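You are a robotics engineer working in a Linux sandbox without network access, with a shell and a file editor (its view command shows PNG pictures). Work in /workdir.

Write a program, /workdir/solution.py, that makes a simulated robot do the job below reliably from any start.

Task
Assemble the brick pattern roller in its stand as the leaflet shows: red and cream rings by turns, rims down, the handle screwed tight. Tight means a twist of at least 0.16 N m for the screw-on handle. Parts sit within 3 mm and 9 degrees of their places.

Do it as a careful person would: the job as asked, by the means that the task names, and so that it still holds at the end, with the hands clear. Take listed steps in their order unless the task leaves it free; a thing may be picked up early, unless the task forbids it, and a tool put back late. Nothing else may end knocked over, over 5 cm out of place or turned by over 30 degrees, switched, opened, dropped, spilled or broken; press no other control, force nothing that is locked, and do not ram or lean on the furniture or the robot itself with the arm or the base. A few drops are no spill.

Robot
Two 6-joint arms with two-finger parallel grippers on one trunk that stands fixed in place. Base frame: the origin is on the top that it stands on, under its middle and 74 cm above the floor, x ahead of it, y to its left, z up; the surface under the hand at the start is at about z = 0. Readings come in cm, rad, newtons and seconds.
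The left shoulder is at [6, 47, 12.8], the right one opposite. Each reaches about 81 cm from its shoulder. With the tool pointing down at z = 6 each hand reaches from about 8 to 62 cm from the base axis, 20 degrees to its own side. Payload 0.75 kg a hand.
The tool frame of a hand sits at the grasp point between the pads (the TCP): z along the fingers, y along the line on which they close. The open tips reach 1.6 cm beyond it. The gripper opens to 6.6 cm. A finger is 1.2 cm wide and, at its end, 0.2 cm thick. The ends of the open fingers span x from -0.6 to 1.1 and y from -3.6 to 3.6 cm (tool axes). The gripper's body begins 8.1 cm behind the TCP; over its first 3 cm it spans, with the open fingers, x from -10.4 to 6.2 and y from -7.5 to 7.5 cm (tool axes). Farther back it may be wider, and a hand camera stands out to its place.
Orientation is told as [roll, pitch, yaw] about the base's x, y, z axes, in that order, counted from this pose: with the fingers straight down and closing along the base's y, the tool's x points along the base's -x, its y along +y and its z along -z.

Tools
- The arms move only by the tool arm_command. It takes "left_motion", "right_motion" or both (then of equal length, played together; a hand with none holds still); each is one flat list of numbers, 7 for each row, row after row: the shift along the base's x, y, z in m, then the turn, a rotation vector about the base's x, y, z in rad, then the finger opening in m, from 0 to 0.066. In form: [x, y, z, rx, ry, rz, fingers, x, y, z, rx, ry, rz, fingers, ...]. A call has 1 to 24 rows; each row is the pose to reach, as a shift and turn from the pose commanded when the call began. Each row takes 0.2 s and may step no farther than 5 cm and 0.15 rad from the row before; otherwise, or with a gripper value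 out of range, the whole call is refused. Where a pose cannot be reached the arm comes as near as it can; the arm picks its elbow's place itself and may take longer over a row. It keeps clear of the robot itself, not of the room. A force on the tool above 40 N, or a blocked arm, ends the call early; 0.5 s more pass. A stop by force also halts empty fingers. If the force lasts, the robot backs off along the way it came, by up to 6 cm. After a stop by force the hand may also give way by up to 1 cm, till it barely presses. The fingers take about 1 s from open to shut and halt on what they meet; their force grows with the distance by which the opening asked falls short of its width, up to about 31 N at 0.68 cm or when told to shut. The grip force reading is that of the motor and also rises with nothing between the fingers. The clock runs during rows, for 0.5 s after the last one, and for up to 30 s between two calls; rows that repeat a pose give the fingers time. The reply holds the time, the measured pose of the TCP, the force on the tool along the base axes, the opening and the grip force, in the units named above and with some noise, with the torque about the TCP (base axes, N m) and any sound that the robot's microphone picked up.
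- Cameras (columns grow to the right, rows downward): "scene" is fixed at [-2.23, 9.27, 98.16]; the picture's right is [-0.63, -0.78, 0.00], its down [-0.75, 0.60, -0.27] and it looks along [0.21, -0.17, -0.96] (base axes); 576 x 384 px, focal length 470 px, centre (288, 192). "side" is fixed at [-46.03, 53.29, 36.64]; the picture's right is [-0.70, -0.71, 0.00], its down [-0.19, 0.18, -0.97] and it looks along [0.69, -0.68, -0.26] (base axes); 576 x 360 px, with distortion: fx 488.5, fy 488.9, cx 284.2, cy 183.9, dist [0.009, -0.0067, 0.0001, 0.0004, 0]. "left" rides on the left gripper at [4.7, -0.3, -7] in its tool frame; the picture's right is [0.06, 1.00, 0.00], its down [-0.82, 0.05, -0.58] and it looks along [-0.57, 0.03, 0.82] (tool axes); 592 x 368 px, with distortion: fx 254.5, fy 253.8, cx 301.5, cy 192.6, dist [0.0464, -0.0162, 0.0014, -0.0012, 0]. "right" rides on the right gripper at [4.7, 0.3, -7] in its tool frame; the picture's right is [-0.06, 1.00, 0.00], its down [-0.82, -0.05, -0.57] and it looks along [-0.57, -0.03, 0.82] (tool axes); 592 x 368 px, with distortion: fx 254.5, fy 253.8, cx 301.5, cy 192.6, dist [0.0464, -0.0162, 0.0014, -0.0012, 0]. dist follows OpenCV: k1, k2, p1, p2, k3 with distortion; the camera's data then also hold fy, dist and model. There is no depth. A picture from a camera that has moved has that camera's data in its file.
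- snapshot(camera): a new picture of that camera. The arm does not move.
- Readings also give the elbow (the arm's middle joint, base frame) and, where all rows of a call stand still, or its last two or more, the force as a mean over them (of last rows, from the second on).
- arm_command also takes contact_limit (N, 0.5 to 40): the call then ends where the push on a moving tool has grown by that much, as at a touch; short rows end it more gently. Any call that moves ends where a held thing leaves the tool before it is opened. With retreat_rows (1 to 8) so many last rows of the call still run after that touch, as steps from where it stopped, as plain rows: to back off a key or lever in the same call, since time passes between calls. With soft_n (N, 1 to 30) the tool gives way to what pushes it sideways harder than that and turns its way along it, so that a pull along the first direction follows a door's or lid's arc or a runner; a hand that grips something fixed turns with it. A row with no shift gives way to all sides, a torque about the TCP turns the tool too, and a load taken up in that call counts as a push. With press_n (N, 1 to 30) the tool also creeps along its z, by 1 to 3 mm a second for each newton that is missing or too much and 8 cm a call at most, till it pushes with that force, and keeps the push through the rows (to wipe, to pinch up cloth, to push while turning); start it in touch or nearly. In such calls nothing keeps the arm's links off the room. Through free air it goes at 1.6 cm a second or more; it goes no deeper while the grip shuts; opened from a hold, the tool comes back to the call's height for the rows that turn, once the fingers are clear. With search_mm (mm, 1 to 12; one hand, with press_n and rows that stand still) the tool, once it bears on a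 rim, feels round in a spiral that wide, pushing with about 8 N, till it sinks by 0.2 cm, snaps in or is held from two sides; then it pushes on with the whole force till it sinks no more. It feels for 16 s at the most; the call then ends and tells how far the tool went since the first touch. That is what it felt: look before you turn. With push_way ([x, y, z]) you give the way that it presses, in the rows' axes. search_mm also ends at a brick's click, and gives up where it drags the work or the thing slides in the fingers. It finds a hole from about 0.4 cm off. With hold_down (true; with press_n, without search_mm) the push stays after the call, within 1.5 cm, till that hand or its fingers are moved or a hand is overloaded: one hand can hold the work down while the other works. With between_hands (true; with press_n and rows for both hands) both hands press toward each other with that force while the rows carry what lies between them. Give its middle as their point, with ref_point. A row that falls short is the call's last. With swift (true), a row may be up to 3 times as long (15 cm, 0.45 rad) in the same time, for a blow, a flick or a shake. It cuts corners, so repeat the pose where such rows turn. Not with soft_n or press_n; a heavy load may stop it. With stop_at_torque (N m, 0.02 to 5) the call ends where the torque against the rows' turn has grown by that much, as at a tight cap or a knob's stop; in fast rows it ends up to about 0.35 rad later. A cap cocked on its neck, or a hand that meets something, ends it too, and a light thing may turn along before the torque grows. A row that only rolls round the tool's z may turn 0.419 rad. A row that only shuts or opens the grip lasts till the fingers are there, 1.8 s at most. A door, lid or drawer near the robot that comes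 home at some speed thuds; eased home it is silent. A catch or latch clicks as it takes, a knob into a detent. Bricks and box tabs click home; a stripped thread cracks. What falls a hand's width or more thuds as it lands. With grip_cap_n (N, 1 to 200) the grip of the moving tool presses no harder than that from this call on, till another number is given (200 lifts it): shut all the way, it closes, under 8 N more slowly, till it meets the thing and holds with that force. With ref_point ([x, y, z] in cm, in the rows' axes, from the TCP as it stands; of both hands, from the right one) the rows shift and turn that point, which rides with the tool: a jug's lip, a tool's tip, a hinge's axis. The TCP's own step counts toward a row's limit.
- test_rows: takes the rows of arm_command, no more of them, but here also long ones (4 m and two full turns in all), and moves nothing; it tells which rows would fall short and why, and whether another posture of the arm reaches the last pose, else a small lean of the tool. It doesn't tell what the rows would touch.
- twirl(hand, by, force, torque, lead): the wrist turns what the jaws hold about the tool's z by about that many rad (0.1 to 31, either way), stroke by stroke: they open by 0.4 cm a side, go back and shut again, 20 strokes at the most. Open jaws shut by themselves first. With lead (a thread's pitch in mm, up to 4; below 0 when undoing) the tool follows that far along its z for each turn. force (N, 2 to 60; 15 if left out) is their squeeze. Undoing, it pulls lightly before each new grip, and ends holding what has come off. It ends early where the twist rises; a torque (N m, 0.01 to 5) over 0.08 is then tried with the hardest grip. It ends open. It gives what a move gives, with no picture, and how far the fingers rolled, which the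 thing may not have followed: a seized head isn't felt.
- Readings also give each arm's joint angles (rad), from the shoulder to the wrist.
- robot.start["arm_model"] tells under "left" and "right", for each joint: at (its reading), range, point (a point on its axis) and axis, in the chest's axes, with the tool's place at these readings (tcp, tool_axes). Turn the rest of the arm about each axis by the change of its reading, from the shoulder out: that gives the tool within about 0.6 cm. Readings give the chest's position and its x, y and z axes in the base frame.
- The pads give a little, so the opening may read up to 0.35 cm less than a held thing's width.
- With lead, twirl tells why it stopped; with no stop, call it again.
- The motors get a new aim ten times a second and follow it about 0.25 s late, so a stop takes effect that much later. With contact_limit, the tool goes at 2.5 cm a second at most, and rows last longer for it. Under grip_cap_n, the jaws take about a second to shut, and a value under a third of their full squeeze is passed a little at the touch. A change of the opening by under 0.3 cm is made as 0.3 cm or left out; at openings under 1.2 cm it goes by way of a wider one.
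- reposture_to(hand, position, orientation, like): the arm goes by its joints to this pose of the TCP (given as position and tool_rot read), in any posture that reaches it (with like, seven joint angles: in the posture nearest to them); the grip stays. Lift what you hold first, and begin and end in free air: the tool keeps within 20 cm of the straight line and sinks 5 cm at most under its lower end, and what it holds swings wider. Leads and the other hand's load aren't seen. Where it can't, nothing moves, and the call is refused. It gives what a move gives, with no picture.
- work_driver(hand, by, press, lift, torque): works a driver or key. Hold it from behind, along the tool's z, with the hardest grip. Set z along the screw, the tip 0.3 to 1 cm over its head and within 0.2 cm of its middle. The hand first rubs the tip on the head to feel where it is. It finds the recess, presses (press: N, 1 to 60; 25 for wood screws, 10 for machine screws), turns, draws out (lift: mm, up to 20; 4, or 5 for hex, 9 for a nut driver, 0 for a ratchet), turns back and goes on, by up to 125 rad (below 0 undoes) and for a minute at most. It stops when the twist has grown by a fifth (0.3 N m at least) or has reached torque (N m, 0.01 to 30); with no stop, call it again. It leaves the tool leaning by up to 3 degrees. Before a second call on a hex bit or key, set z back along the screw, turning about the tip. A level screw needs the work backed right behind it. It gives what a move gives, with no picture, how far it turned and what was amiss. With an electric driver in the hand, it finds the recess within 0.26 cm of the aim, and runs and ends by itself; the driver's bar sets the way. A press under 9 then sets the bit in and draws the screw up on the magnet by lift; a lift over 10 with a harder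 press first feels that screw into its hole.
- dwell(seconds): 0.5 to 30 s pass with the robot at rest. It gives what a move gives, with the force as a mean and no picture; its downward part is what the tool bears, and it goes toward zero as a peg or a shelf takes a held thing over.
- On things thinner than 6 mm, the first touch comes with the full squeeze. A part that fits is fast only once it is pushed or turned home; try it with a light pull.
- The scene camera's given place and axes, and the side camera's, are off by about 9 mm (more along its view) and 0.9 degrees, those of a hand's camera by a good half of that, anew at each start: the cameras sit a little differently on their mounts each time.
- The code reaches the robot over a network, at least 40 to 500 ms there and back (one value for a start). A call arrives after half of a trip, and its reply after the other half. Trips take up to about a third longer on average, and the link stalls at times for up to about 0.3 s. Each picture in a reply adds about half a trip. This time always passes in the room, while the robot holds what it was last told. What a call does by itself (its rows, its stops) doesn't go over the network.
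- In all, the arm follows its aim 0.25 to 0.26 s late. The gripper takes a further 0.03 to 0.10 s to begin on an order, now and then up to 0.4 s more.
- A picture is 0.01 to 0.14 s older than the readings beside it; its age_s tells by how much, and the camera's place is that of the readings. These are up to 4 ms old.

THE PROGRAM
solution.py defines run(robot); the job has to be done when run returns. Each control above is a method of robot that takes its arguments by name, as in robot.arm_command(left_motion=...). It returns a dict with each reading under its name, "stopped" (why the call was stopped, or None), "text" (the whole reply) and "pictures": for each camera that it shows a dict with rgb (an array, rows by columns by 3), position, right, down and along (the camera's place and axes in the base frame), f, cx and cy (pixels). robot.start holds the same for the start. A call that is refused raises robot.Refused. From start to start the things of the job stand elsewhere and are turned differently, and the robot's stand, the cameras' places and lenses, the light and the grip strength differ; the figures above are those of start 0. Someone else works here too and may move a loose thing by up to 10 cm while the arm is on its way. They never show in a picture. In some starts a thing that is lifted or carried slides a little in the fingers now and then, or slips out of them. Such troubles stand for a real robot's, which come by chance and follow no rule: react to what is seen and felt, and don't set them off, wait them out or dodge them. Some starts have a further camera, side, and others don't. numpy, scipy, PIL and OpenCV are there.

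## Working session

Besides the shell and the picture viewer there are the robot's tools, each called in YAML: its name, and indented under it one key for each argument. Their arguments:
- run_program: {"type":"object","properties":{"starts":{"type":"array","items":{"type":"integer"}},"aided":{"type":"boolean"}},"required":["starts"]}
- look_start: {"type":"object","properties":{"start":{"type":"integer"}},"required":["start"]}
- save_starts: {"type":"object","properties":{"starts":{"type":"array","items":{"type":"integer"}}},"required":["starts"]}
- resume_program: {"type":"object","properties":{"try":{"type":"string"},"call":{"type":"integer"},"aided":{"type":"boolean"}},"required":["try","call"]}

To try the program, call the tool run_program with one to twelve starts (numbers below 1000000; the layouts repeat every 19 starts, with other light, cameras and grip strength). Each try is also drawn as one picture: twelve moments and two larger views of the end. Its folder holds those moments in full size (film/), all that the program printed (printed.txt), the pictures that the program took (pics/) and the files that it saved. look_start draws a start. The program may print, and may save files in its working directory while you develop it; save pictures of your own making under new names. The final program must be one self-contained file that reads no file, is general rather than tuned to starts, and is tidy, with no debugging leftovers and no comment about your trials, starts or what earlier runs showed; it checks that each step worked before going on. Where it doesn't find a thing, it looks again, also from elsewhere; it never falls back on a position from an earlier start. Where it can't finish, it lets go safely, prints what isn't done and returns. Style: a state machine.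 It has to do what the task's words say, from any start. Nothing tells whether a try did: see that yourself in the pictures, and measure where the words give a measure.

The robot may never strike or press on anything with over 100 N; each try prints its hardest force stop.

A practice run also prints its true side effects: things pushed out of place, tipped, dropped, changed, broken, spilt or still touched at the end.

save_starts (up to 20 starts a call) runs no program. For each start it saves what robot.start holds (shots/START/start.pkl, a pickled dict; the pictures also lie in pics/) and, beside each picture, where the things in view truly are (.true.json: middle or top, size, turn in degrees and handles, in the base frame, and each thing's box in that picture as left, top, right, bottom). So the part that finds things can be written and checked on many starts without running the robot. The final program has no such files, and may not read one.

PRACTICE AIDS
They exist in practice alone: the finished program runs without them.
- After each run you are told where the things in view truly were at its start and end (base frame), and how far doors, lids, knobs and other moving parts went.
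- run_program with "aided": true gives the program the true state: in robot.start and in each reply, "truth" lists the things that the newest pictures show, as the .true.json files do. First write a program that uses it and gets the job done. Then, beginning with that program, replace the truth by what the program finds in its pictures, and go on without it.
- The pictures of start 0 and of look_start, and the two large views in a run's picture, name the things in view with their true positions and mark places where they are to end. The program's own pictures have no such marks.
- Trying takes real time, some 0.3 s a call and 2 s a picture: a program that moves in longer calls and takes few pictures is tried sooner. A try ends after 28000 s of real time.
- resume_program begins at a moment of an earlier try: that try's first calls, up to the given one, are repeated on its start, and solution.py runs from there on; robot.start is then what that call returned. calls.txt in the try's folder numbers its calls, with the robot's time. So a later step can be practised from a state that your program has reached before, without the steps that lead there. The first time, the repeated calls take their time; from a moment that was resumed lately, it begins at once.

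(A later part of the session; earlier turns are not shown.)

```bash
cd /workdir; ls; cat patch.py; cat resume.txt 2>/dev/null; wc -l src/*.py; cat devtail.py 2>/dev/null || cat src/devtail.py
```

```text
__pycache__
build.py
cal_an.py
cal_an2.py
cal_run.py
calib_dev.py
col.py
dev.py
devtail.py
dims.py
e.py
ed.py
f.py
fing.py
fing2.py
g.py
g2.py
hdim.py
ih.py
kin.py
l.sh
lo.py
m.py
mm.py
models_dev.py
mont.py
off.py
ov.py
patch.py
pics
probe_an.py
probe_an2.py
ringdim.py
runs
s.py
shots
solution.py
src
src_031
src_036
src_bak5
start0
t1.py
t10.py
t11.py
t12.py
t13.py
t14.py
t15.py
t16.py
t17.py
t18.py
t19.py
t2.py
t3.py
t4.py
t5.py
t6.py
t7.py
t8.py
t9.py
t_fing.py
t_scene.py
t_scene2.py
v
ring=job.world.all(RED_RING)
plans=[job.planner.transfer(r,TIPPING_HOLDS) for r in ring]
log('tipping plans',[p.cost for p in plans])
job.plan=min(plans,key=lambda p:p.cost)
job.turn_over()
job.look_round()
for n in range(2):
  for r in job.world.all(RED_RING):
    if apart(r.pose,job.plan.part.pose)<4:
        plan=job.planner.transfer(r,TIPPING_HOLDS if n else HOLDS[RED_RING]); job.plan=plan
        if n: job.turn_over()
        else:
            job.reach(plan); job.arm.slide(raised(job.arm.tool,3)); show('hand',job.arm.picture()); job.arm.slide(raised(job.arm.tool,-3)); job.let_go()
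job.overview(lambda p:True)
   227 src/arm.py
   124 src/geom.py
     9 src/head.py
   587 src/job.py
    58 src/kinds.py
    52 src/kinematics.py
   117 src/planner.py
   118 src/shapes.py
   260 src/survey.py
   210 src/vision.py
   157 src/world.py
  1919 total

# ---------------------------------------------------------------- development tail
import pickle as _pk, time as _time, traceback as _tb, os as _os, io as _io
np.set_printoptions(precision=3, suppress=True, linewidth=220, legacy='1.25')
_log = open('log.txt', 'w'); _job = [None]; _t0 = _time.time(); _n = [0]; _calls = [0]
def log(*a):
    j = _job[0]
    print('%.0f' % (j.link.readings['t'] if j else 0), *[str(x).replace('array', '').replace('\n', '') for x in a], file=_log, flush=True)
def dump(name, obj): _pk.dump(obj, open(name + '.pkl', 'wb'))
def compare(job, things=None):
    for t in things or job.world.things:
        key = {'red ring': 'red pattern', 'cream ring': 'cream pattern', 'axle': 'roller axle'}.get(t.kind.name, t.kind.name)
        c = carry(t.pose, [(0, 0, t.kind.height / 2)])[0]
        m = [x for x in job.link.shot.get('truth') or [] if key in x['name']] + ([] if things else [x for x in job.link.robot.start.get('truth') or [] if key in x['name']])
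        if m:
            x = min(m, key=lambda x: norm(x['centre'] - c))
            log('  truth', t.kind.name, np.round(x['centre'], 2), 'err', np.round(c - x['centre'], 2), 'yaw %.1f err %.1f' % (x['yaw'], np.degrees(wrap(yaw_of(t.pose) - np.radians(x['yaw']), QUARTER))), 'tilt %.1f/%s' % (np.degrees(tilt_of(t.pose)), x['tilt']))
_last = [None]
def null_merit(job):
    kind, (seat, clear), w, out = STEPS[job.done], job.seat(), job.roller, []
    for h in np.arange(0, clear + 0.3, 0.2):
        p, s, _ = fit([_last[0]], kind.shape, seat @ upright(0, 0, h, 0), (0.04, 0.04, 0.15, 0.025, 0.025, 0.1), [(w.shape, w.pose)], (4, 3, 2, 2))
        out.append(1.5 * s + 0.5 * kind.pattern.score([_last[0]], p[None], 0.35, [(w.shape, w.pose)])[0])
    log('null', kind.name, '%.2f %.2f' % (out[0], max(out)), 0.2 * int(np.argmax(out)))
def truths(job, *keys):
    T = (job.link.shot if keys else job.link.readings).get('truth') or []
    if T: log('  T', [(x['centre'], x['yaw'], x['tilt']) for x in T if any(k in x['name'] for k in keys or ('handle', 'roller stand', 'roller axle'))])
def show(tag, picture, *items):
    im = cv2.resize(((picture.rgb / 255) ** 0.75 * 255).astype(np.uint8), None, fx=2, fy=2, interpolation=cv2.INTER_CUBIC)
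    for shape, pose, *others in items:
        picture.drawn = np.zeros((0, 2)); edge_terms(picture, shape, pose, 2, others[0] if others else ())
        for u, v in picture.drawn: cv2.circle(im, (int(2 * u + 1), int(2 * v + 1)), 1, (0, 255, 255), -1)
    if tag == 'sight': dump('s%03d' % (_n[0] + 1), dict(rgb=picture.rgb, pose=picture.pose, free=np.packbits(picture.free), f=picture.focal[0], fy=picture.focal[1], cx=picture.centre[0], cy=picture.centre[1], dist=picture.distortion, PIC=1, items=[(i[0].pieces, i[1]) for i in items]))
    _n[0] += 1; cv2.imwrite('o%03d_%s.jpg' % (_n[0], tag.replace(' ', '_')), im[..., ::-1]); log('  pic', _n[0], tag)
_G = globals()
class _P(_pk.Pickler):
    def persistent_id(self, o):
        if isinstance(o, Link): return 'LINK'
        if isinstance(o, Kind) or (isinstance(o, type) and _G.get(o.__name__) is o and o.__module__ == Job.__module__):
            return next(k for k, v in _G.items() if v is o)
class _U(_pk.Unpickler):
    def persistent_load(self, k): return self.link if k == 'LINK' else _G[k]
def checkpoint(job, state):
    log('STATE', state, 'call', _calls[0], 'done', job.done)
    with open('ck%03d.pkl' % _calls[0], 'wb') as f: _P(f).dump((job, state, _calls[0], {k: v for k, v in job.link.readings.items() if k != 'pictures'}))
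class _Counted:
    def __init__(s, robot): s._r = robot
    def __getattr__(s, k):
        v = getattr(s._r, k)
        if k in ('start', 'Refused'): return v
        def f(**a):
            _calls[0] += 1
            return v(**a)
        return f
_init = Job.__init__
def _init2(self, robot):
    _job[0] = None; _init(self, robot); _job[0] = self
Job.__init__ = _init2
_run = run
def run(robot):
    robot = _Counted(robot)
    try:
        if robot.start.get('t', 9) > 1:
            path, *rest = open('/workdir/resume.txt').read().split()
            u = _U(open('/workdir/runs/' + path, 'rb')); u.link = Link(robot)
            job, state, _calls[0], u.link.readings = u.load(); _job[0] = job
            if _os.path.exists('/workdir/patch.py'): exec(open('/workdir/patch.py').read(), _G, dict(job=job, robot=robot))
            if rest != ['none']: job.run(rest[0] if rest else state)
        else: _run(robot)
    except Exception: print('CRASH', _tb.format_exc()[-500:]); log(_tb.format_exc().replace('\n', ' | '))
    finally: log('real time %.0f cpu %.0f mem %d' % (_time.time() - _t0, _time.process_time(), __import__('resource').getrusage(0).ru_maxrss // 1024))
_call = Link.call
def _call2(self, control, **k):
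    r = _call(self, control, **k)
    extra = [l for l in self.readings['text'].split('\n') if l.strip() and not l.startswith(('t:', 'head pan', 'left_', 'right_', 'chest', 'left joints allow', 'right joints allow'))]
    if extra: log('  TEXT', control, ' / '.join(extra)[:600])
    return r
Link.call = _call2
_raw = []; _send = Arm.send
def _send2(self, aims, **k):
    q0, a0 = self.reading, self.aim; r = _send(self, aims, **k)
    _raw.append((self.side, a0, q0, np.array(aims), self.reading, self.load is not None, r, self.link.readings[self.side + '_wrist_force'], self.link.readings[self.side + '_moment'])); dump('raw', _raw)
    return r
Arm.send = _send2
```

```bash
cd /workdir; cat src/job.py
```

```text
from planner import *

STEPS = [AXLE, DISC] + 3 * [RED_RING, CREAM_RING] + [DISC, HANDLE]
PATIENCE = 10         # setbacks allowed for one part
DEAR = 12             # a plan that costs more is too cramped: the part is first laid down elsewhere
LOOSE = np.array((0.4, 0.4, 0.4, 0.02, 0.02, 0.03))
UNSEEN = np.array((0.35, 0.35, 0.15, 0.03, 0.03, 0.06))    # doubt about the held part's place beside the work (cm, rad),
SEEN = np.array((0.12, 0.12, 0.12, 0.015, 0.015, 0.025))   # before and after a look at them both
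OUTLIER = 20          # the chi square beyond which a sight is left out
SEATED = 0.35         # a part that is seen higher above its seat than this is not on it (cm)
ROUND_BY = 1.1        # how far round the work the free hand goes for a second view (rad)
THREAD = 0.55         # how high above its seat the handle rests on the stud (cm)
FIRST_TURN = 0.8      # how far it is turned before the hand first lets go (rad)
PULL = 0.7            # how far it is then lifted to see that it holds (cm)
TIGHT = 0.28          # twist to reach (N m): the 0.16 asked for, and a margin for the wrist's friction
MOST_TURNS = 9        # the thread has about six
PUSH = 0.35           # how far below the handle the hand aims while it turns it (cm)

# Where a hand looks on its tour: the share of the way from its board to the stand, cm farther ahead,
# and the hand's lean sideways, lean forward, roll and distance.
TOUR = [(0.2, 0, (0, 0, 0, 30)), (0.2, 0, (0.35, -0.2, 0.9, 27)), (-0.4, 16, (0, 0, 0, 30)), (0.0, 14, (0, -0.1, 0, 30)),
        (0.7, 14, (0, 0, 0, 30)), (0.5, 0, (-0.35, 0.1, -0.9, 29)), (0.9, 0, (0, 0.4, 0, 30)), (0.9, 0, (0.3, 0, -0.7, 27)),
        (0.6, 0, (-0.3, -0.2, 0.6, 27))]


def fuse(sights):
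    """The best step from several measured ones with their information, leaving out one that is far from the
    rest. Gives it with its doubt sideways (cm), and whether all agree."""
    options = []
    for left_out in range(-1, len(sights)):
        rest = [sight for k, sight in enumerate(sights) if k != left_out]
        scatter = np.linalg.inv(sum(information for _, information in rest) + 0.01 * np.eye(6))
        best = scatter @ sum((information @ step for step, information in rest), np.zeros(6))
        misfit = sum((step - best) @ information @ (step - best) for step, information in rest)
        options.append((misfit + OUTLIER * (left_out >= 0), best, np.sqrt(np.trace(scatter[:2, :2])), left_out < 0))
    log('  misfits', np.array([option[0] for option in options]))  # DEV
    return min(options, key=lambda option: option[0])[1:]


class Job:
    """The state machine. Each state is a method that returns the name of the next state."""

    def __init__(self, robot):
        self.link = Link(robot)
        self.arms = [Arm(self.link, "left"), Arm(self.link, "right")]
        self.world = World(self.arms)
        self.survey, self.planner = Survey(self.world), Planner(self.world)
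        self.done, self.released, self.threaded, self.tight, self.setbacks = 0, False, False, False, []
        self.arm, self.plan, self.shifting, self.part, self.turn = self.arms[0], None, False, None, 0.0
        self.roller = self.watched_from = self.scene_pose = self.aside = self.stroke_end = self.stroke = None

    def run(self, state="get_bearings"):
        while state:
            checkpoint(self, state)  # DEV
            try:
                state = getattr(self, state)()
            except (ArithmeticError, LookupError, ValueError) as error:
                log(_tb.format_exc().replace('\n', ' | '))  # DEV
                retry = "get_bearings" if self.scene_pose is None else "set_down" if self.arm.load else "look_round"
                state = "report" if state == "give_up" else self.trouble("a measurement failed (%s)" % error, retry)

    def trouble(self, what, state):
        """Note a setback, and name the state that deals with it."""
        arm = self.arm
        if arm.load and not arm.holding:
            what = "the %s slipped out of the fingers" % arm.load.kind.name
            state = "check" if norm((arm.tool @ arm.hold - self.seat()[0])[:2, 3]) < 2 else "look_round"
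            self.let_go()
        self.setbacks.append(what)
        arm.shunned.append(arm.posture)
        log('TROUBLE', what, '->', state)  # DEV
        return state if len(self.setbacks) <= PATIENCE else "give_up"

    # Looking round

    def park(self, arm):
        return np.abs(arm.posture - PARKED).max() < 0.15 or self.world.travel(arm, PARKED)

    def view(self, arm, target, wish, **options):
        """A list of the view (arm, joint readings, picture) of a point, if the arm gets there. After setbacks it
        looks from a little elsewhere each time."""
        wish = wish + CHANCE.normal(size=4) * (0.15, 0.15, 0.4, 1.5) * (len(self.setbacks) > 1)
        posture = self.world.viewpoint(arm, target, wish, floor=LOOKING_FLOOR)
        arm.opening = OPEN
        if posture is None or not self.world.travel(arm, posture, LOOKING_FLOOR):
            return []
        return [(arm, arm.reading, arm.picture(**options))]

    def tour(self, arm, **options):
        board = min(self.world.all(BOARD), key=lambda t: norm(t.pose[:3, 3] - arm.chain.shoulder))
        ends = np.array([board.pose[:3, 3], self.world.one(STAND).pose[:3, 3]])
        views = sum((self.view(arm, (1 - share, share) @ ends + (ahead, 0, 0), wish, **options) for share, ahead, wish in TOUR), [])
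        self.park(arm)
        return views

    def overview(self, finder):
        """Have the finder look at the scene camera's picture, and if that fails, also at pictures from the free
        hands. Gives the scene's picture if it succeeds."""
        for arm in (self.arm, self.world.mate(self.arm)):
            self.park(arm)
        scene = self.link.picture("scene")
        if self.scene_pose is not None:
            scene.pose = self.scene_pose
        if finder([scene]):
            return scene
        pictures = [scene]
        for arm in (arm for arm in self.arms if arm.load is None):
            for share in (0.4, 0.1):
                target = np.array([22, share * arm.chain.shoulder[1], 0])
                pictures += [picture for _, _, picture in self.view(arm, target, (0, 0, 0, 40))]
            self.park(arm)
        return scene if finder(pictures) else None

    def get_bearings(self):
        """Find the furniture and calibrate the arms and the cameras on it."""
        for arm in self.arms if not self.setbacks else ():
            arm.slide(raised(arm.tool, 4))
            arm.swing(PARKED)
            arm.find_waist_limit()
        scene = self.overview(self.survey.furniture)
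        if scene is None:
            return self.trouble("the boards or the stand are not to be seen", "get_bearings")
        views = [view for arm in self.arms for view in self.tour(arm, hide_fingers=False)]
        dump('survey', dict(start=self.link.robot.start))  # DEV
        if not Calibration(self.world).run(views):
            return self.trouble("the hands' cameras showed too little", "get_bearings")
        align(scene, self.world.all(BOARD, STAND), (1, 1, 1, 0.015, 0.015, 0.015))
        self.scene_pose = scene.pose
        return self.take_stock([picture for _, _, picture in views], scene)

    def look_round(self):
        """Find everything anew."""
        before, work = self.world.one(STAND).pose, self.work()[1:]
        scene = self.overview(self.survey.furniture)
        for thing in work:
            thing.pose = self.world.one(STAND).pose @ inv(before) @ thing.pose
        self.world.things += [thing for thing in work if thing not in self.world.things]
        if scene is None:
            return self.trouble("the boards or the stand are not to be seen", "look_round")
        pictures = [picture for arm in self.arms for _, _, picture in self.tour(arm)]
        for thing in self.world.all(BOARD, STAND):
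            pose = best_fit(nearest(pictures, thing) + [scene], thing.shape, thing.pose, np.array(FLAT), tries=4)[0]
            if thing.kind is STAND:
                self.move_work(pose)
            thing.pose = pose
        return self.take_stock(pictures, scene)

    def take_stock(self, pictures, scene):
        """Find the loose parts. For those that the tour didn't show, look where the scene camera suggests."""
        self.survey.leaflet(pictures + [scene])
        self.survey.holder(pictures)
        missing = self.survey.parts(pictures, STEPS[self.done + self.threaded:])
        for kind in dict.fromkeys(missing):
            for pose in self.survey.guesses([scene], kind, 2 + len(self.setbacks) // 2):
                if not self.survey.vacant(Thing(kind, pose)):
                    continue
                arm = min(self.arms, key=lambda arm: norm(pose[:3, 3] - arm.chain.shoulder))
                self.park(self.world.mate(arm))
                for roll in (-0.5, 0.5):
                    pictures += [picture for _, _, picture in self.view(arm, pose[:3, 3], (0, 0, roll, 26))]
        missing = self.survey.parts(pictures, missing)
        compare(self)  # DEV
        return "check" if self.released and STEPS[self.done] in missing else "choose"

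    def find_stand(self):
        """Find the stand anew, with the part still in the hand."""
        def finder(pictures):
            stands = self.survey.plates(pictures, STAND, 1, self.world.all(BOARD))
            for stand in stands:
                self.move_work(stand.pose)
            return bool(stands)

        return "carry" if self.overview(finder) else self.trouble("the stand is not to be seen", "find_stand")

    # The work

    def work(self):
        """The stand and what is mounted on it."""
        return [self.world.one(STAND)] + [self.roller] * bool(self.done) + [self.part] * self.threaded

    def move_work(self, pose):
        """Take note of a new pose of the stand."""
        shift = pose @ inv(self.world.one(STAND).pose)
        for thing in self.work():
            thing.pose = shift @ thing.pose

    def seat(self):
        """The pose in which the next part is to sit, and how high above it the part is clear of the work."""
        if not self.done:
            return self.world.one(STAND).pose @ frame(SOCKET_FLOOR * UP), SOCKET_TOP - SOCKET_FLOOR
        height = COLLAR_TOP + sum(kind.height for kind in STEPS[1:self.done])
        return self.roller.pose @ frame(height * UP), AXLE.height - height

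    def routes(self):
        """The poses [station, route] that the next part may go through: above the work, then seated, and for
        the handle a first turn."""
        (seat, clear), handle = self.seat(), STEPS[self.done] is HANDLE
        turns = np.arange(24) * np.pi / 12 if handle else np.arange(4) * QUARTER
        stations = [(clear + 3, 0), (0, 0)] + [(0, -FIRST_TURN)] * handle
        return np.array([seat @ upright(0, 0, height, turns + turn) for height, turn in stations])

    # Taking a part

    def choose(self):
        """Choose the next part, the hand for it and the hold."""
        if self.threaded:
            return "take_handle"
        kind = STEPS[self.done]
        parts = self.world.all(kind)
        plans = [self.planner.transfer(part, HOLDS[kind], self.routes()) for part in parts]
        self.released, self.shifting = False, not any(plan.cost < (np.inf if self.setbacks else DEAR) for plan in plans)
        if self.shifting:
            plans = [self.planner.transfer(part, SHIFTING_HOLDS[kind]) for part in parts]
        if not any(np.isfinite(plan.cost) for plan in plans):
            return self.trouble("no %s is within sight and reach" % kind.name, "look_round")
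        self.plan = min(plans, key=lambda plan: plan.cost)
        return "pick"

    def reach(self, plan):
        """Bring the open fingers round a part, looking at it twice on the way, and shut them. None if that
        worked, else the state to go on in."""
        arm, part = plan.arm, plan.part
        log('plan', part.kind.name, '%.1f' % plan.cost, arm.side, 'lean', round(np.degrees(np.arccos(-plan.hold[2, 2]))), part.pose[:3, 3], plan.posture)  # DEV
        self.arm, self.part, arm.grasp, arm.opening = arm, part, plan.grasp, plan.grasp.opening
        if not (self.park(self.world.mate(arm)) and self.world.travel(arm, plan.posture)):
            return self.trouble("the way to the %s is blocked" % part.kind.name, "look_round")
        for back in (2.5, 0):
            before, picture = part.pose, arm.picture()
            merit = self.survey.confirm(picture, part)
            log('look', part.kind.name, '%.2f %.2f' % (merit, part.support), step_between(before, part.pose))  # DEV
            show('pick', picture, (part.shape, part.pose, self.world.screens(part))); compare(self, [part])  # DEV
            if merit < 0.9 or abs(step_between(before, part.pose)[5]) > 0.25:
                arm.back_off(2.5 - back)
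                return self.trouble("the %s is not as it was seen" % part.kind.name, "look_round" if merit < 0.9 else "choose")
            goal = part.pose @ inv(plan.hold) @ frame(-back * UP)
            if not arm.settle(goal, 0.3, goal @ frame(-UP)):
                arm.back_off(APPROACH - back)
                return self.trouble("the fingers did not get round the " + part.kind.name, "choose")
        log('at grasp', step_between(part.pose @ inv(plan.hold), arm.tool))  # DEV
        arm.grip(0)
        log('gripped', arm.width)  # DEV
        if not plan.grasp.fits(arm.width, plan.hold):
            arm.grip(plan.grasp.opening)
            arm.back_off(APPROACH)
            return self.trouble("the fingers missed the %s" % part.kind.name, "look_round")
        arm.hold = inv(arm.tool) @ part.pose
        return None

    def pick(self):
        failure = self.reach(self.plan)
        if failure:
            return failure
        arm, part, (seat, clear) = self.arm, self.part, self.seat()
        offset, arm.load = (inv(seat) @ part.pose)[:3, 3], part
        arm.slide(raised(arm.tool, max(LIFT, (clear + 1.5 - offset[2]) * (norm(offset[:2]) < 2))))
        if self.look_at_load() is None:
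            return self.trouble("the %s is not to be seen in the fingers" % part.kind.name, "set_down")
        return self.trouble("the %s lay awkwardly" % part.kind.name, "set_down") if self.shifting else "carry"

    def turn_over(self):
        """Turn a ring rim down: stand it on its edge, take it anew from the other side, and tip it on."""
        failure = self.reach(self.plan)
        if failure:
            return failure
        for tool, opening in zip(tipping(self.part, self.arm.hold), (0, OPEN, 0, OPEN)):
            self.arm.slide(tool, free=False)
            self.arm.grip(opening)
            log('tipping', self.arm.width, step_between(tool, self.arm.tool)); show('tip', self.arm.picture()); truths(self, 'ring')  # DEV
        self.let_go()
        return self.trouble("the %s lay rim up" % self.part.kind.name, "look_round")

    def look_at_load(self):
        """Take a picture and see in it how the part lies in the fingers. None if it doesn't show the part."""
< truncated lines 274-336 >
...  def side_picture(self):
        picture = self.world.mate(self.arm).picture()
        for hull in Fingers(self.arm.width).hulls():
            picture.block(carry(self.arm.tool, hull), 3)
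        return picture

    def find_work(self, picture):
        """Fit the roller, or the bare stand, in one picture: its pose, its support and its information."""
        stand, screen = self.world.one(STAND), (self.part.shape, self.part.pose)
        whole = stand.shape.joined(self.roller.shape, SOCKET_FLOOR) if self.done else stand.shape
        pose, support, information = seek([picture], whole, stand.pose, LOOSE, [screen])
        log('  work %.2f' % support, step_between(stand.pose, pose))  # DEV
        self.shown = [(whole, pose, [screen])]  # DEV
        if self.done:
            pose, _, information = fit([picture], self.roller.shape, pose @ inv(stand.pose) @ self.roller.pose,
                                       (0.1, 0.1, 0.1, 0.015, 0.015, 0.03), [(stand.shape, pose), screen])
        return pose, support, information

    def sight(self, picture):
        """A list of the step from where the held part should be beside the work to where it is, with its
        information, if a picture shows both."""
        work, part = self.work()[-1], self.part
        pose, support, information = self.find_work(picture)
        expected = pose @ inv(work.pose) @ part.pose
        held, borne, own = seek([picture], part.shape, expected, LOOSE, [(work.shape, pose)])
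        lever, ray = adjoint(inv(expected) @ pose), np.r_[(inv(expected) @ picture.pose)[:3, 3], 0, 0, 0]
        scatter = (np.linalg.inv(own) + lever @ np.linalg.inv(information) @ lever.T + np.outer(ray, ray) * 0.02 ** 2
                   + np.diag(np.repeat((0.05, 0.012), 3) ** 2))
        log('  sight %.2f %.2f' % (support, borne), step_between(expected, held), np.sqrt(np.diag(scatter)))  # DEV
        show('sight', picture, *self.shown, (part.shape, held, [(work.shape, pose)]))  # DEV
        return [(step_between(expected, held), np.linalg.inv(scatter))] if support > 0.45 and borne > 0.35 else []

    def sight_work(self, spread):
        """Place the work anew by how both hands' cameras show it beside the held part; where that leaves doubt,
        the free hand also looks from another side. False if they don't show it."""
        arm, part, before, own = self.arm, self.part, self.arm.hold, self.look_at_load()
        if own is None:
            return False
        sights = [(step_between(arm.hold, before), np.diag(1 / spread ** 2))] + self.sight(own) + self.sight(self.side_picture())
        step, doubt, agreed = fuse(sights)
        if doubt > 0.14 or not agreed:
            self.watch([arm.posture, arm.chain.posture(self.tool_at(0), arm.posture)], ROUND_BY - self.watched_from)
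            sights += self.sight(self.side_picture())
            step, doubt, _ = fuse(sights)
        if len(sights) < 2 or doubt > 1 or not arm.holding:
            return False
        self.move_work(frame(-part.pose[:3, :3] @ step[:3]) @ self.world.one(STAND).pose)
        arm.hold = arm.hold @ frame(rotation=rot(step[3:]))
        log('fused', step, '%.2f' % doubt, 'offset', self.offset()); compare(self, [part, self.work()[-1]])  # DEV
        return True

    def tool_at(self, height, aside=(0, 0, 0)):
        return frame(aside) @ self.seat()[0] @ upright(0, 0, height, self.turn) @ inv(self.arm.hold)

    def offset(self):
        """Where the held part is from its seat, in the seat's axes."""
        return step_between(self.seat()[0] @ upright(0, 0, 0, self.turn), self.arm.tool @ self.arm.hold)

    def insert(self):
        """Line the part up over the work by sight.

        At a touch the hand gives way forward, so it aims a little short; after setbacks also a little off at random.
        """
        arm, name, clear = self.arm, self.part.kind.name, self.seat()[1]
        short = 0.015 * (arm.hold[:3, 2] @ arm.hold[:3, 3]) * arm.tool[:3, 2]
        self.aside = (short + CHANCE.normal(size=3) * 0.1 * (len(self.setbacks) > 1)) * (1, 1, 0)
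        for gap, spread in ((1.4, UNSEEN), (0.8, SEEN)):
            if not self.sight_work(spread):
                return self.trouble("the work is not to be seen below the " + name, "find_stand")
            if not arm.settle(self.tool_at(clear + gap, self.aside), 0.1):
                return self.trouble("the %s met something above the work" % name, "carry")
        return "start_thread" if self.part.kind is HANDLE else "lower"

    def lift_off(self, what):
        """Lift the part clear of the work for another try."""
        self.arm.slide(raised(self.arm.tool, self.seat()[1] + 3 - self.offset()[2]), free=False)
        return self.trouble("the %s %s" % (self.part.kind.name, what), "carry")

    def lower(self):
        """Lower the part step by step while it follows. The axle is let go only once it is seen in its socket."""
        arm, clear, push = self.arm, self.seat()[1], 0.0
        for height in np.unique(np.r_[clear - np.array([0.3, 0.8, 1.4, 2.0]), np.arange(clear - 3, 0.5, -1.5), 0].clip(0))[::-1]:
            arm.slide(self.tool_at(height - push, self.aside * (height > clear - 1)), free=False)
            reached = self.offset()[2]
            push = np.clip(push + 0.7 * (reached - height), -0.4, 0.4)
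            log('  lower %.1f' % height, self.offset(), self.link.readings[arm.side + '_wrist_force'])  # DEV
            if not arm.holding or reached > max(height + 0.55, clear - 1.6):
                return self.lift_off("did not go on")
            if reached > height + 0.6:
                break
        if self.part.kind is AXLE:
            offset = self.find_mounted()
            if offset is None or offset[2, 3] > clear - 1.5:
                return self.lift_off("is not to be seen in its socket")
        self.let_go()
        return "check"

    def find_mounted(self):
        """Look from the side for the part on the work. Gives its pose in the seat's frame, if it is there."""
        part, (seat, clear), picture = self.part, self.seat(), self.side_picture()
        work, part.pose = self.work()[bool(self.done)], seat @ upright(0, 0, 0, self.turn)
        pose, seen, _ = self.find_work(picture)
        picture.pose, screens, found = work.pose @ inv(pose) @ picture.pose, [(work.shape, work.pose)], []
        for height in np.arange(0, clear + 0.3, 0.2):
            pose, support, _ = fit([picture], part.shape, seat @ upright(0, 0, height, self.turn),
                                   (0.04, 0.04, 0.15, 0.025, 0.025, 0.1), screens, (4, 3, 2, 2))
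            merit = part.kind.merit(support, [picture], pose, screens)
            found.append((merit - 0.05 * ((inv(seat) @ pose)[2, 3] > SEATED), pose))
        merit, part.pose = max(found, key=lambda item: item[0])
        _last[0] = picture  # DEV
        log('check', part.kind.name, '%.2f %.2f %.2f' % (seen, merit, found[0][0]), (inv(seat) @ part.pose)[:3, 3], 'tilt %.1f' % np.degrees(tilt_of(inv(seat) @ part.pose)))  # DEV
        show('check', picture, (work.shape, work.pose, [(part.shape, part.pose)]), (part.shape, part.pose, screens)); compare(self, [part, work])  # DEV
        return inv(seat) @ part.pose if seen > 0.35 and merit > 0.8 else None

    def check(self):
        """See whether the part that was let go is in its place; in doubt, also from another side."""
        part, seat, self.released = self.part, self.seat()[0], True
        for round_by in (self.watched_from, ROUND_BY - self.watched_from):
            self.watch([self.arm.posture], round_by)
            offset = self.find_mounted()
            if offset is not None and offset[2, 3] < SEATED + THREAD * (part.kind is HANDLE and not self.tight):
                break
        if offset is None:
            return self.trouble("the %s is not to be seen on the work" % part.kind.name, "look_round")
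        self.released = False
        self.world.things = [thing for thing in self.world.things if thing is not part] + [part]
        if part.kind is HANDLE:
            self.threaded = True
            return "take_handle" if not self.tight else "finish" if offset[2, 3] < SEATED else "give_up"
        if offset[2, 3] > SEATED:
            self.plan, self.shifting = self.planner.transfer(part, HOLDS[part.kind], self.routes()), False
            return self.trouble("the %s is stuck on its way" % part.kind.name, "pick" if np.isfinite(self.plan.cost) else "check")
        part.pose = seat
        if self.done:
            self.roller.shape = self.roller.shape.joined(part.shape, (inv(self.roller.pose) @ seat)[2, 3])
            self.world.things.remove(part)
        else:
            self.roller = part
        self.done, self.setbacks = self.done + 1, []
        null_merit(self)  # DEV
        for arm in self.arms:
            arm.shunned.clear()
        return "choose"

    # Screwing the handle on

    def arc(self, end, start, stop, push):
        """Postures that turn the held handle between two angles, counted from a pose of it."""
        postures = [self.arm.posture]
        for turn in np.linspace(start, stop, int(abs(stop - start) / 0.095) + 2)[1:]:
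            postures.append(self.arm.chain.posture(end @ upright(0, 0, -push, turn) @ inv(self.arm.hold), postures[-1]))
        return postures[1:]

    def start_thread(self):
        """Set the handle on the stud and give it a first turn. It is let go only if it holds in a light pull."""
        arm, (seat, clear) = self.arm, self.seat()
        for height in (clear + 0.2, THREAD - PUSH - 0.15):
            arm.slide(self.tool_at(height, self.aside), free=False)
            log('  lower %.1f' % height, self.offset(), self.link.readings[arm.side + '_wrist_force'])  # DEV
        if norm(self.offset()[:2]) > 0.5:
            return self.lift_off("missed the stud")
        resting = seat @ upright(0, 0, THREAD, self.turn)
        if not (arm.follow(self.arc(resting, 0, -FIRST_TURN, PUSH + 0.15), free=False) and self.pull()):
            arm.follow(self.arc(resting, self.offset()[5], 0.2, 0), free=False)
            return self.lift_off("did not take the thread")
        self.turn -= FIRST_TURN
        log('  turned', self.offset(), self.link.readings[arm.side + '_wrist_force']); self.side_picture(); compare(self, [self.part, self.roller])  # DEV
        self.let_go()
        return "check"

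    def pull(self):
        """Whether the roller is seen to come along when the handle is lifted a little."""
        arm, start, before = self.arm, self.arm.tool, self.find_work(self.side_picture())[0]
        arm.slide(raised(start, PULL), free=False)
        picture, lift = self.side_picture(), arm.tool[2, 3] - start[2, 3]
        fits = [fit([picture], self.roller.shape, raised(before, height), (0.1, 0.1, 0.08, 0.02, 0.02, 0.03), reaches=(3, 2, 2))
                for height in np.linspace(0, lift, 5)]
        rise = max(fits, key=lambda found: found[1])[0][2, 3] - before[2, 3]
        log('  pull %.2f %.2f' % (lift, rise), np.array([f[1] for f in fits]), self.link.readings[arm.side + '_wrist_force']); compare(self, [self.part, self.roller])  # DEV
        arm.slide(raised(start, -0.1), free=False)
        return rise > 0.4 * lift > 0

    def take_handle(self):
        """Take the handle anew, with the hand and the hold that turn it best."""
        handle = self.part
        plan, end, self.stroke = self.planner.strokes(handle)
        if not np.isfinite(plan.cost):
            return self.trouble("neither hand can turn the handle", "look_round")
        handle.pose = upright(*handle.pose[:3, 3], end + self.stroke - (end + self.stroke - yaw_of(handle.pose)) % QUARTER)
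        first = plan.arm.chain.posture(handle.pose @ inv(plan.hold) @ frame(-APPROACH * UP), plan.posture)
        failure = self.reach(plan._replace(posture=first))
        if failure:
            return failure
        middle = handle.kind.height / 2 * UP
        self.arm.hold, self.stroke_end = plan.hold, upright(*(carry(handle.pose, [middle])[0] - middle), end)
        return "screw"

    def angle(self):
        """How much of a stroke is left."""
        return self.stroke / 2 + wrap(yaw_of(inv(self.stroke_end) @ self.arm.tool @ self.arm.hold) - self.stroke / 2)

    def screw(self):
        """Turn the handle stroke by stroke, and in small steps once the twist rises, till it is tight."""
        arm, angle, turned, small_steps, idle = self.arm, self.angle(), 0.0, 0, [0.0]
        while turned < 2 * np.pi * MOST_TURNS and small_steps < 20 and not self.tight:
            if angle < 0.03:
                arm.grip(arm.grasp.opening)
                arm.follow(self.arc(self.stroke_end, angle, self.stroke - 0.1, 0))
                arm.settle(self.stroke_end @ upright(0, 0, 0, self.stroke) @ inv(arm.hold), 0.35)
                arm.grip(0)
                angle = self.stroke
                if not arm.grasp.fits(arm.width, arm.hold):
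                    break
            goal = max(0, angle - (0.05 if small_steps else QUARTER / 6))
            limit = {} if small_steps else {"stop_at_torque": 0.16}
            free = arm.follow(self.arc(self.stroke_end, angle, goal, PUSH), free=False, **limit)
            goal = goal if free else self.angle()
            turned, angle, twist = turned + angle - goal, goal, arm.twist / arm.hold[2, 2]
            rise = twist - np.median(idle)
            small_steps, self.tight = (small_steps + 1) * (not free or rise > 0.1), rise > TIGHT
            idle += [twist] * (not small_steps)
            log('stroke %.2f turns %.2f' % (angle, turned / 2 / np.pi), free, 'twist %.3f rise %.3f' % (twist, rise), step_between(self.stroke_end @ upright(0, 0, 0, angle), arm.tool @ arm.hold), arm.width, self.link.readings[arm.side + '_wrist_force']); truths(self)  # DEV
        self.let_go()
        self.turn = yaw_of(inv(self.seat()[0]) @ self.stroke_end) + angle
        return "check" if self.tight else self.trouble("the handle did not come tight", "check")

    # Ending

    def finish(self):
        for arm in (self.arm, self.world.mate(self.arm)):
            self.park(arm)
        print("The roller is assembled, and its handle is tight.")

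    def give_up(self):
        """Lay down what is held, on a free place or else where it was taken, and draw back."""
        arm = self.arm
        if arm.load and not self.lay_aside() and self.world.travel(arm, self.plan.posture):
            arm.back_off(-APPROACH)
        if not arm.opening:
            self.let_go()
        for arm in (arm, self.world.mate(arm)):
            self.park(arm)
        return "report"

    def report(self):
        left = ", ".join(kind.name for kind in STEPS[self.done + self.threaded:]) or "nothing"
        reason = self.setbacks[-1] if self.setbacks else "the handle is not seated"
        print("Stopped: %s. Still to be put on: %s. The handle is not screwed home." % (reason, left))


def run(robot):
    Job(robot).run()
```

```bash
cd /workdir; sed -n 272,338p src/job.py; cat src/planner.py src/kinds.py
```

```text
    def look_at_load(self):
        """Take a picture and see in it how the part lies in the fingers. None if it doesn't show the part."""
        arm, part = self.arm, self.part
        picture = arm.picture()
        arm.square_up()
        pose, support, _ = seek([picture], part.shape, arm.tool @ arm.hold, np.repeat((0.2, 0.05), 3))
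        log('in hand %.2f' % support, step_between(arm.hold, inv(arm.tool) @ pose), 'width', arm.width)  # DEV
        if support < 0.5: show('hand', picture, (part.shape, pose))  # DEV
        if support < 0.3 or not arm.holding:
            return None
        part.pose, arm.hold = pose, inv(arm.tool) @ pose
        return picture

    def set_down(self):
        """Lay the held part on a free place, from which it can be taken to the work if there is one."""
        return "choose" if self.lay_aside() else self.trouble("the %s could not be laid down" % self.part.kind.name, "set_down")

    def lay_aside(self):
        arm, part, routes = self.arm, self.part, self.planner.spots(self.part)
        costs, postures = self.planner.route(arm, routes)
        costs += 0.05 * apart(routes[1], part.pose)
        options = []
        for route in CHANCE.permutation(np.flatnonzero(costs < costs.min() + 4))[:80]:
            part.pose = routes[1, route]
            options.append((costs[route] + min(self.planner.transfer(part, HOLDS[part.kind], self.routes()).cost, 100), route))
        log('spots', routes.shape[1], len(options), sorted(options)[:3], routes[1, min(options)[1]][:3, 2:].T if options else '')  # DEV
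        if not (options and self.park(self.world.mate(arm)) and self.world.travel(arm, postures[0, min(options)[1]])):
            return False
        self.look_at_load()
        part.pose = routes[1, min(options)[1]]
        arm.slide(part.pose @ inv(arm.hold), free=False)
        self.let_go()
        return True

    def let_go(self):
        self.arm.load = None
        self.arm.grip(self.arm.grasp.opening)
        self.arm.back_off(4)

    # Putting it on

    def carry(self):
        """Take the part to above the work, and the other hand to where it can watch."""
        arm, routes = self.arm, self.routes()
        costs, postures = self.planner.route(arm, routes)
        log('route', costs.min())  # DEV
        if costs.min() > DEAR:
            return self.trouble("the %s can't be put on as it is held" % self.part.kind.name, "set_down")
        self.turn = yaw_of(inv(self.seat()[0]) @ routes[1, costs.argmin()])
        above = postures[0, costs.argmin()]
        if not ((np.abs(above - arm.posture).max() < 0.5 or self.park(self.world.mate(arm))) and self.world.travel(arm, above)):
            return self.trouble("the way to the stand is blocked", "find_stand")
        self.watch(postures[:, costs.argmin()])
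        return "insert"

    def watch(self, postures, round_by=0.0):
        """Take the free hand to where it sees the work from the side, clear of some postures of the other."""
        watcher, (seat, clear) = self.world.mate(self.arm), self.seat()
        wish = (0, 0.5, 0, 24) + CHANCE.normal(size=4) * (0.15, 0.15, 0.3, 1) * (len(self.setbacks) > 1)
        posture = self.world.viewpoint(watcher, raised(seat, clear - 1)[:3, 3], wish, round_by, floor=7, other=postures)
        watcher.opening, self.watched_from = OPEN, round_by
        if posture is not None and np.abs(posture - watcher.posture).max() > 0.1:
            self.world.travel(watcher, posture)

    def side_picture(self):
        picture = self.world.mate(self.arm).picture()
        for hull in Fingers(self.arm.width).hulls():
from survey import *

APPROACH = 6.0
LIFT = 4.5

# A way to take a part: the hand, its kind of hold, the part's pose in the tool's frame, and the posture to start from.
Plan = namedtuple("Plan", "cost arm grasp hold posture part")


class Holds:
    """The ways to hold a kind of part: its poses in the tool's frame, and what speaks against each.

    The hand comes from above, turned about the part's axis and leaning about the line on which the fingers
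    close (camera side down); it meets the axis at a height on the part, depth cm behind the fingertips. A
    square part is best taken by its flats. For a round one, the height is that of the fingertips' lower corners.
    """

    def __init__(self, width, turns, leans, heights, depth, best_lean, square=True):
        turn, lean, height = combinations(np.arange(turns) * 2 * np.pi / turns, np.radians(leans), heights)
        self.width, self.opening, self.square = width, min(OPEN, width + 2.4), square
        self.costs = np.abs(lean - np.radians(best_lean)) * 3 + 0.3 * np.abs(height - heights[0])
        if square:
            self.costs += 5 * np.abs(np.sin(2 * turn))
        else:
            height = height + 0.49 * np.abs(np.sin(lean)) + depth * np.cos(lean)
        self.poses = frame(TIP - depth * UP) @ inv(frame(np.outer(height, UP), about_z(turn) @ about_y(-lean) @ DOWNWARD))

    def fits(self, width, hold):
        """Whether the fingers' opening is that of the part in a hold, or turned flat from it."""
        across = np.abs(hold[1, :2]).sum() if self.square else 1
        return self.width - 0.45 < width < self.width * across + 0.25


HOLDS = {kind: Holds(2 * kind.radius, 24, np.arange(-20, 51, 10), [0.15], 0.35, 20, square=False) for kind in WASHERS}
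HOLDS[AXLE] = Holds(1.4, 16, np.arange(-90, 91, 5), [8.0, 9.5, 11.0], 0.8, 20)
HOLDS[HANDLE] = Holds(2.2, 4, np.arange(-100, 101, 5), [3.6], 1.3, 10)
SHIFTING_HOLDS = {**HOLDS, AXLE: Holds(2.15, 16, np.r_[-130:-50:10, 60:140:10], [3.2], 0.8, 90)}
TIPPING_HOLDS = Holds(2 * RED_RING.radius, 24, [45, 50], [0.15], 0.35, 50, square=False)
TURNING_HOLDS = Holds(2.2, 1, np.arange(-50, 51, 5), [3.8], 1.3, 0)


def tipping(ring, holds):
    """The tool's poses for turning a ring over where it lies: lifted, with the ring on its edge, back round it for
    a new hold, and with the ring tipped on."""
    level, pivot = upright(*ring.pose[:3, 3], yaw_of(ring.pose)) @ inv(holds), frame(TIP - 0.2 * UP)
    return [raised(level, height) @ pivot @ frame(rotation=about_y(angle)) @ inv(pivot) @ frame(deeper * UP)
            for height, angle, deeper in ((3.0, 0, 0), (1.8, QUARTER, 0), (1.8, 0, 0.6), (2.0, 1.2, 0.6))]


class Planner:
    """Chooses hands, holds and postures."""

    def __init__(self, world):
        self.world = world

    def along(self, arm, tools, opening, ignore=()):
        """For tool poses [station, way]: the postures, and the cost of going through each way's stations."""
        postures, costs = self.world.rate(arm, tools, opening, ignore=ignore, other=[PARKED])
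        jumps = np.abs(np.diff(postures, axis=0)).max((0, 2), initial=0)
        return postures, np.where(jumps < 1.8, costs.mean(0) + costs.max(0), np.inf)

    def taking(self, arm, thing, grasp):
        """Postures and costs for coming up to a part, taking it, and lifting it or turning it over."""
        tools = thing.pose @ inv(grasp.poses)
        after = tipping(thing, grasp.poses) if grasp is TIPPING_HOLDS else [raised(tools, LIFT)]
        ignore = (thing,) * (grasp is TIPPING_HOLDS)
        postures, costs = self.along(arm, np.array([tools @ frame(-APPROACH * UP), tools] + after), grasp.opening, ignore)
        return postures, costs + grasp.costs

    def putting(self, arm, thing, grasp, holds, routes):
        """Postures [station, route, hold] and costs [route, hold] for taking a part along routes [station, route]."""
        tools = routes[:, :, None] @ inv(holds)
        postures, costs = self.along(arm, tools.reshape(len(routes), -1, 4, 4), grasp.opening, (thing,))
        return postures.reshape(*tools.shape[:3], 6), costs.reshape(tools.shape[1:3])

    def transfer(self, thing, grasp, routes=None):
        """The best way to take a part, so that it can go along one of the routes if some are given."""
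        plans = []
        for arm in self.world.arms:
            postures, costs = self.taking(arm, thing, grasp)
            able = np.isfinite(costs)
            if able.any() and routes is not None:
                costs[able] += self.putting(arm, thing, grasp, grasp.poses[able], routes)[1].min(0)
            plans.append(Plan(costs.min(), arm, grasp, grasp.poses[costs.argmin()], postures[0, costs.argmin()], thing))
        return min(plans, key=lambda plan: plan.cost)

    def route(self, arm, routes):
        """The costs of the routes for the part that an arm holds, and the postures [station, route] on them."""
        postures, costs = self.putting(arm, arm.load, arm.grasp, arm.hold[None], routes)
        return costs[:, 0], postures[:, :, 0]

    def spots(self, thing):
        """Routes [station, route] down to the free, level places where a part can be laid down."""
        kind, world = thing.kind, self.world
        poses = places((10, world.one(LEAFLET).pose[0, 3] - 5, -46, 46), 4.0, [0], np.arange(12) * np.pi / 6)
        if kind is AXLE or (kind is HANDLE and tilt_of(thing.pose) > 1):
            poses = np.vstack([poses @ lying(0) @ upright(0, 0, 0, turn) for turn in np.arange(16) * QUARTER / 4])
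        core = carry(poses, np.outer(np.linspace(0, kind.height, 4), UP))
        ground = world.ground(core[:, :, None] + (kind.radius + 1) * np.r_[np.eye(3)[:2], -np.eye(3)[:2]]).reshape(len(poses), -1)
        poses[:, 2, 3] += ground[:, 0] + 0.15
        room = np.min([t.shape.distance(carry(inv(t.pose), core.reshape(-1, 3) + UP)).reshape(len(poses), -1).min(1)
                       for t in world.things if t is not thing and t.kind is not BOARD], 0)
        poses = poses[(np.ptp(ground, axis=1) < 0.1) & (room > kind.radius + 3)]
        return np.array([raised(poses, LIFT + 2), poses])

    def strokes(self, handle):
        """The best way to turn the handle: a plan, the handle's yaw at which a stroke ends, and a stroke's length."""
        grasp, ends, options = TURNING_HOLDS, np.arange(24) * np.pi / 12, []
        for arm, length in itertools.product(self.world.arms, (QUARTER, 2 * QUARTER)):
            stations = [(0, turn) for turn in np.arange(0, length + 0.01, QUARTER / 3)] + [(APPROACH, length)]
            routes = np.array([raised(upright(*handle.pose[:3, 3], ends + turn), height) for height, turn in stations])
            postures, costs = self.putting(arm, handle, grasp, grasp.poses, routes)
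            costs += 2 * grasp.costs + np.pi / length
            route, hold = np.unravel_index(costs.argmin(), costs.shape)
            plan = Plan(costs.min(), arm, grasp, grasp.poses[hold], postures[-1, route, hold], handle)
            options.append((plan, ends[route], length))
        return min(options, key=lambda option: option[0].cost)
from vision import *


class Kind:
    """What a sort of thing looks like. Its frame has z along its axis, from its foot; sizes are in cm."""

    def __init__(self, name, height, radius, shape, *pattern):
        self.name, self.height, self.radius, self.shape, self.pattern = name, height, radius, shape, Pattern(*pattern)

    def merit(self, support, pictures, pose, others):
        """How well edges and colours bear out a fit (0 to 2). The handle's ferrule mirrors what is round it and
        hardly shows, which is allowed for."""
        return 1.5 * support + 0.5 * self.pattern.score(pictures, pose[None], 0.35, others)[0] + 0.1 * (self is HANDLE)


def washer(name, colour, side):
    """A flat round part with a square hole, from the profile of its side."""
    radius, height = side[-1]
    shape = Shape([(ROUND, [(0, 0)] + side + [(0, height)]),
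                   (SQUARE, [(1.2, height), (0.835, height, 0.7), (0.73, height - 0.13, 0.7), (0.73, 0.14), (0.835, 0, 0)])],
                  bore=0.8)
    return Kind(name, height, max(side)[0], shape, loop_rows(radius - height / 2, height / 2, 0.57 * height, 0.6, colour, 12),
                loop_rows(0.9, height, 0, 0.5, colour, 4, -1))


RIM_DOWN = [(2.37, 0), (2.37, 0.12, 0), (2.25, 0.12, 0), (2.25, 1.1)]
RED_RING = washer("red ring", RED, RIM_DOWN)
CREAM_RING = washer("cream ring", CREAM, RIM_DOWN)
DISC = washer("end disc", BLACK, [(2.41, 0), (2.41, 0.9)])
WASHERS = (RED_RING, CREAM_RING, DISC)
RIM_UP = washer("ring", RED, [(2.25, 0), (2.25, 0.98, 0), (2.37, 0.98, 0), (2.37, 1.1)]).shape

SOCKET_FLOOR, SOCKET_TOP, HOLDER_FLOOR, BOARD_TOP = 1.8, 5.0, 1.0, 0.8
COLLAR_TOP, SHAFT_TOP, STUD_FOOT = 5.5, 13.5, 13.75

STAND = Kind("stand", SOCKET_TOP, 9.2, Shape([(SQUARE, [
    (0, 0), (6.44, 0, 0), (6.44, 1.2), (2.11, 1.2, 0), (2.11, SOCKET_TOP), (1.14, SOCKET_TOP),
    (1.1, SOCKET_TOP - 0.015, 0)])], 0.25),
    plate_rows(5.95, 5.95, 0.55, 0.6, 2.0, GREEN, 6))
AXLE = Kind("axle", 14.6, 1.5, Shape([
    (SQUARE, [(0, 0), (1.05, 0), (1.05, 5.0, 0)]),
    (ROUND, [(0, 5.0), (1.5, 5.0), (1.5, COLLAR_TOP), (0, COLLAR_TOP)]),
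    (SQUARE, [(0, COLLAR_TOP), (0.7, COLLAR_TOP, 0), (0.7, SHAFT_TOP), (0.48, STUD_FOOT), (0, STUD_FOOT)]),
    (ROUND, [(0, STUD_FOOT), (0.38, STUD_FOOT, 0), (0.38, 14.6), (0, 14.6)])]),
    rod_rows(0.0, 5.0, 1.15, WOOD, 5), loop_rows(0.4, 0.6, 0.8, 0.8, WOOD, 4), rod_rows(5.5, 13.6, 0.8, STEEL, 4))
HANDLE = Kind("handle", 5.5, 1.45, Shape([
    (ROUND, [(0, 0), (1.35, 0), (1.35, 1.05), (0, 1.05)]),
    (SQUARE, [(0, 1.05), (1.06, 1.05), (1.06, 5.38), (0, 5.38)])]),
    rod_rows(1.2, 5.5, 1.15, WOOD, 3), rod_rows(0.0, 1.0, 1.3, STEEL, 1), loop_rows(0.4, 5.0, 0.8, 0.8, WOOD, 4))
BOARD = Kind("board", BOARD_TOP, 16.1, Shape([(SQUARE, [(0, 0), (9.5, 0, 0.3), (9.5, BOARD_TOP), (0, BOARD_TOP)])],
                                             0.4, 26 / 19),
             plate_rows(12.6, 9.1, 0.4, 0.45, 2.5, WOOD, 8))
HOLDER = Kind("holder", 3.8, 3.3, Shape([(SQUARE, [(0, BOARD_TOP), (2.29, BOARD_TOP), (2.29, 3.8), (0, 3.8)])], 0.3),
              rod_rows(BOARD_TOP, 3.8, 2.5, WOOD, 2))
HOLDER_ON_BOARD = frame((6, -4, 0))
LEAFLET = Kind("leaflet", 0.0, 26.0, Shape([(SQUARE, [(0, -0.6), (15.2, -0.6, 0), (15.2, 0), (0, 0)])], 0.5, 21 / 15.2),
               plate_rows(21, 15.2, 0, 0, 0.7, WHITE, 10))
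LEAFLET_ON_TABLE = frame((7.6, 0, 13.3), axes_from((-0.866, 0, 0.5), (0, -1, 0)))
```

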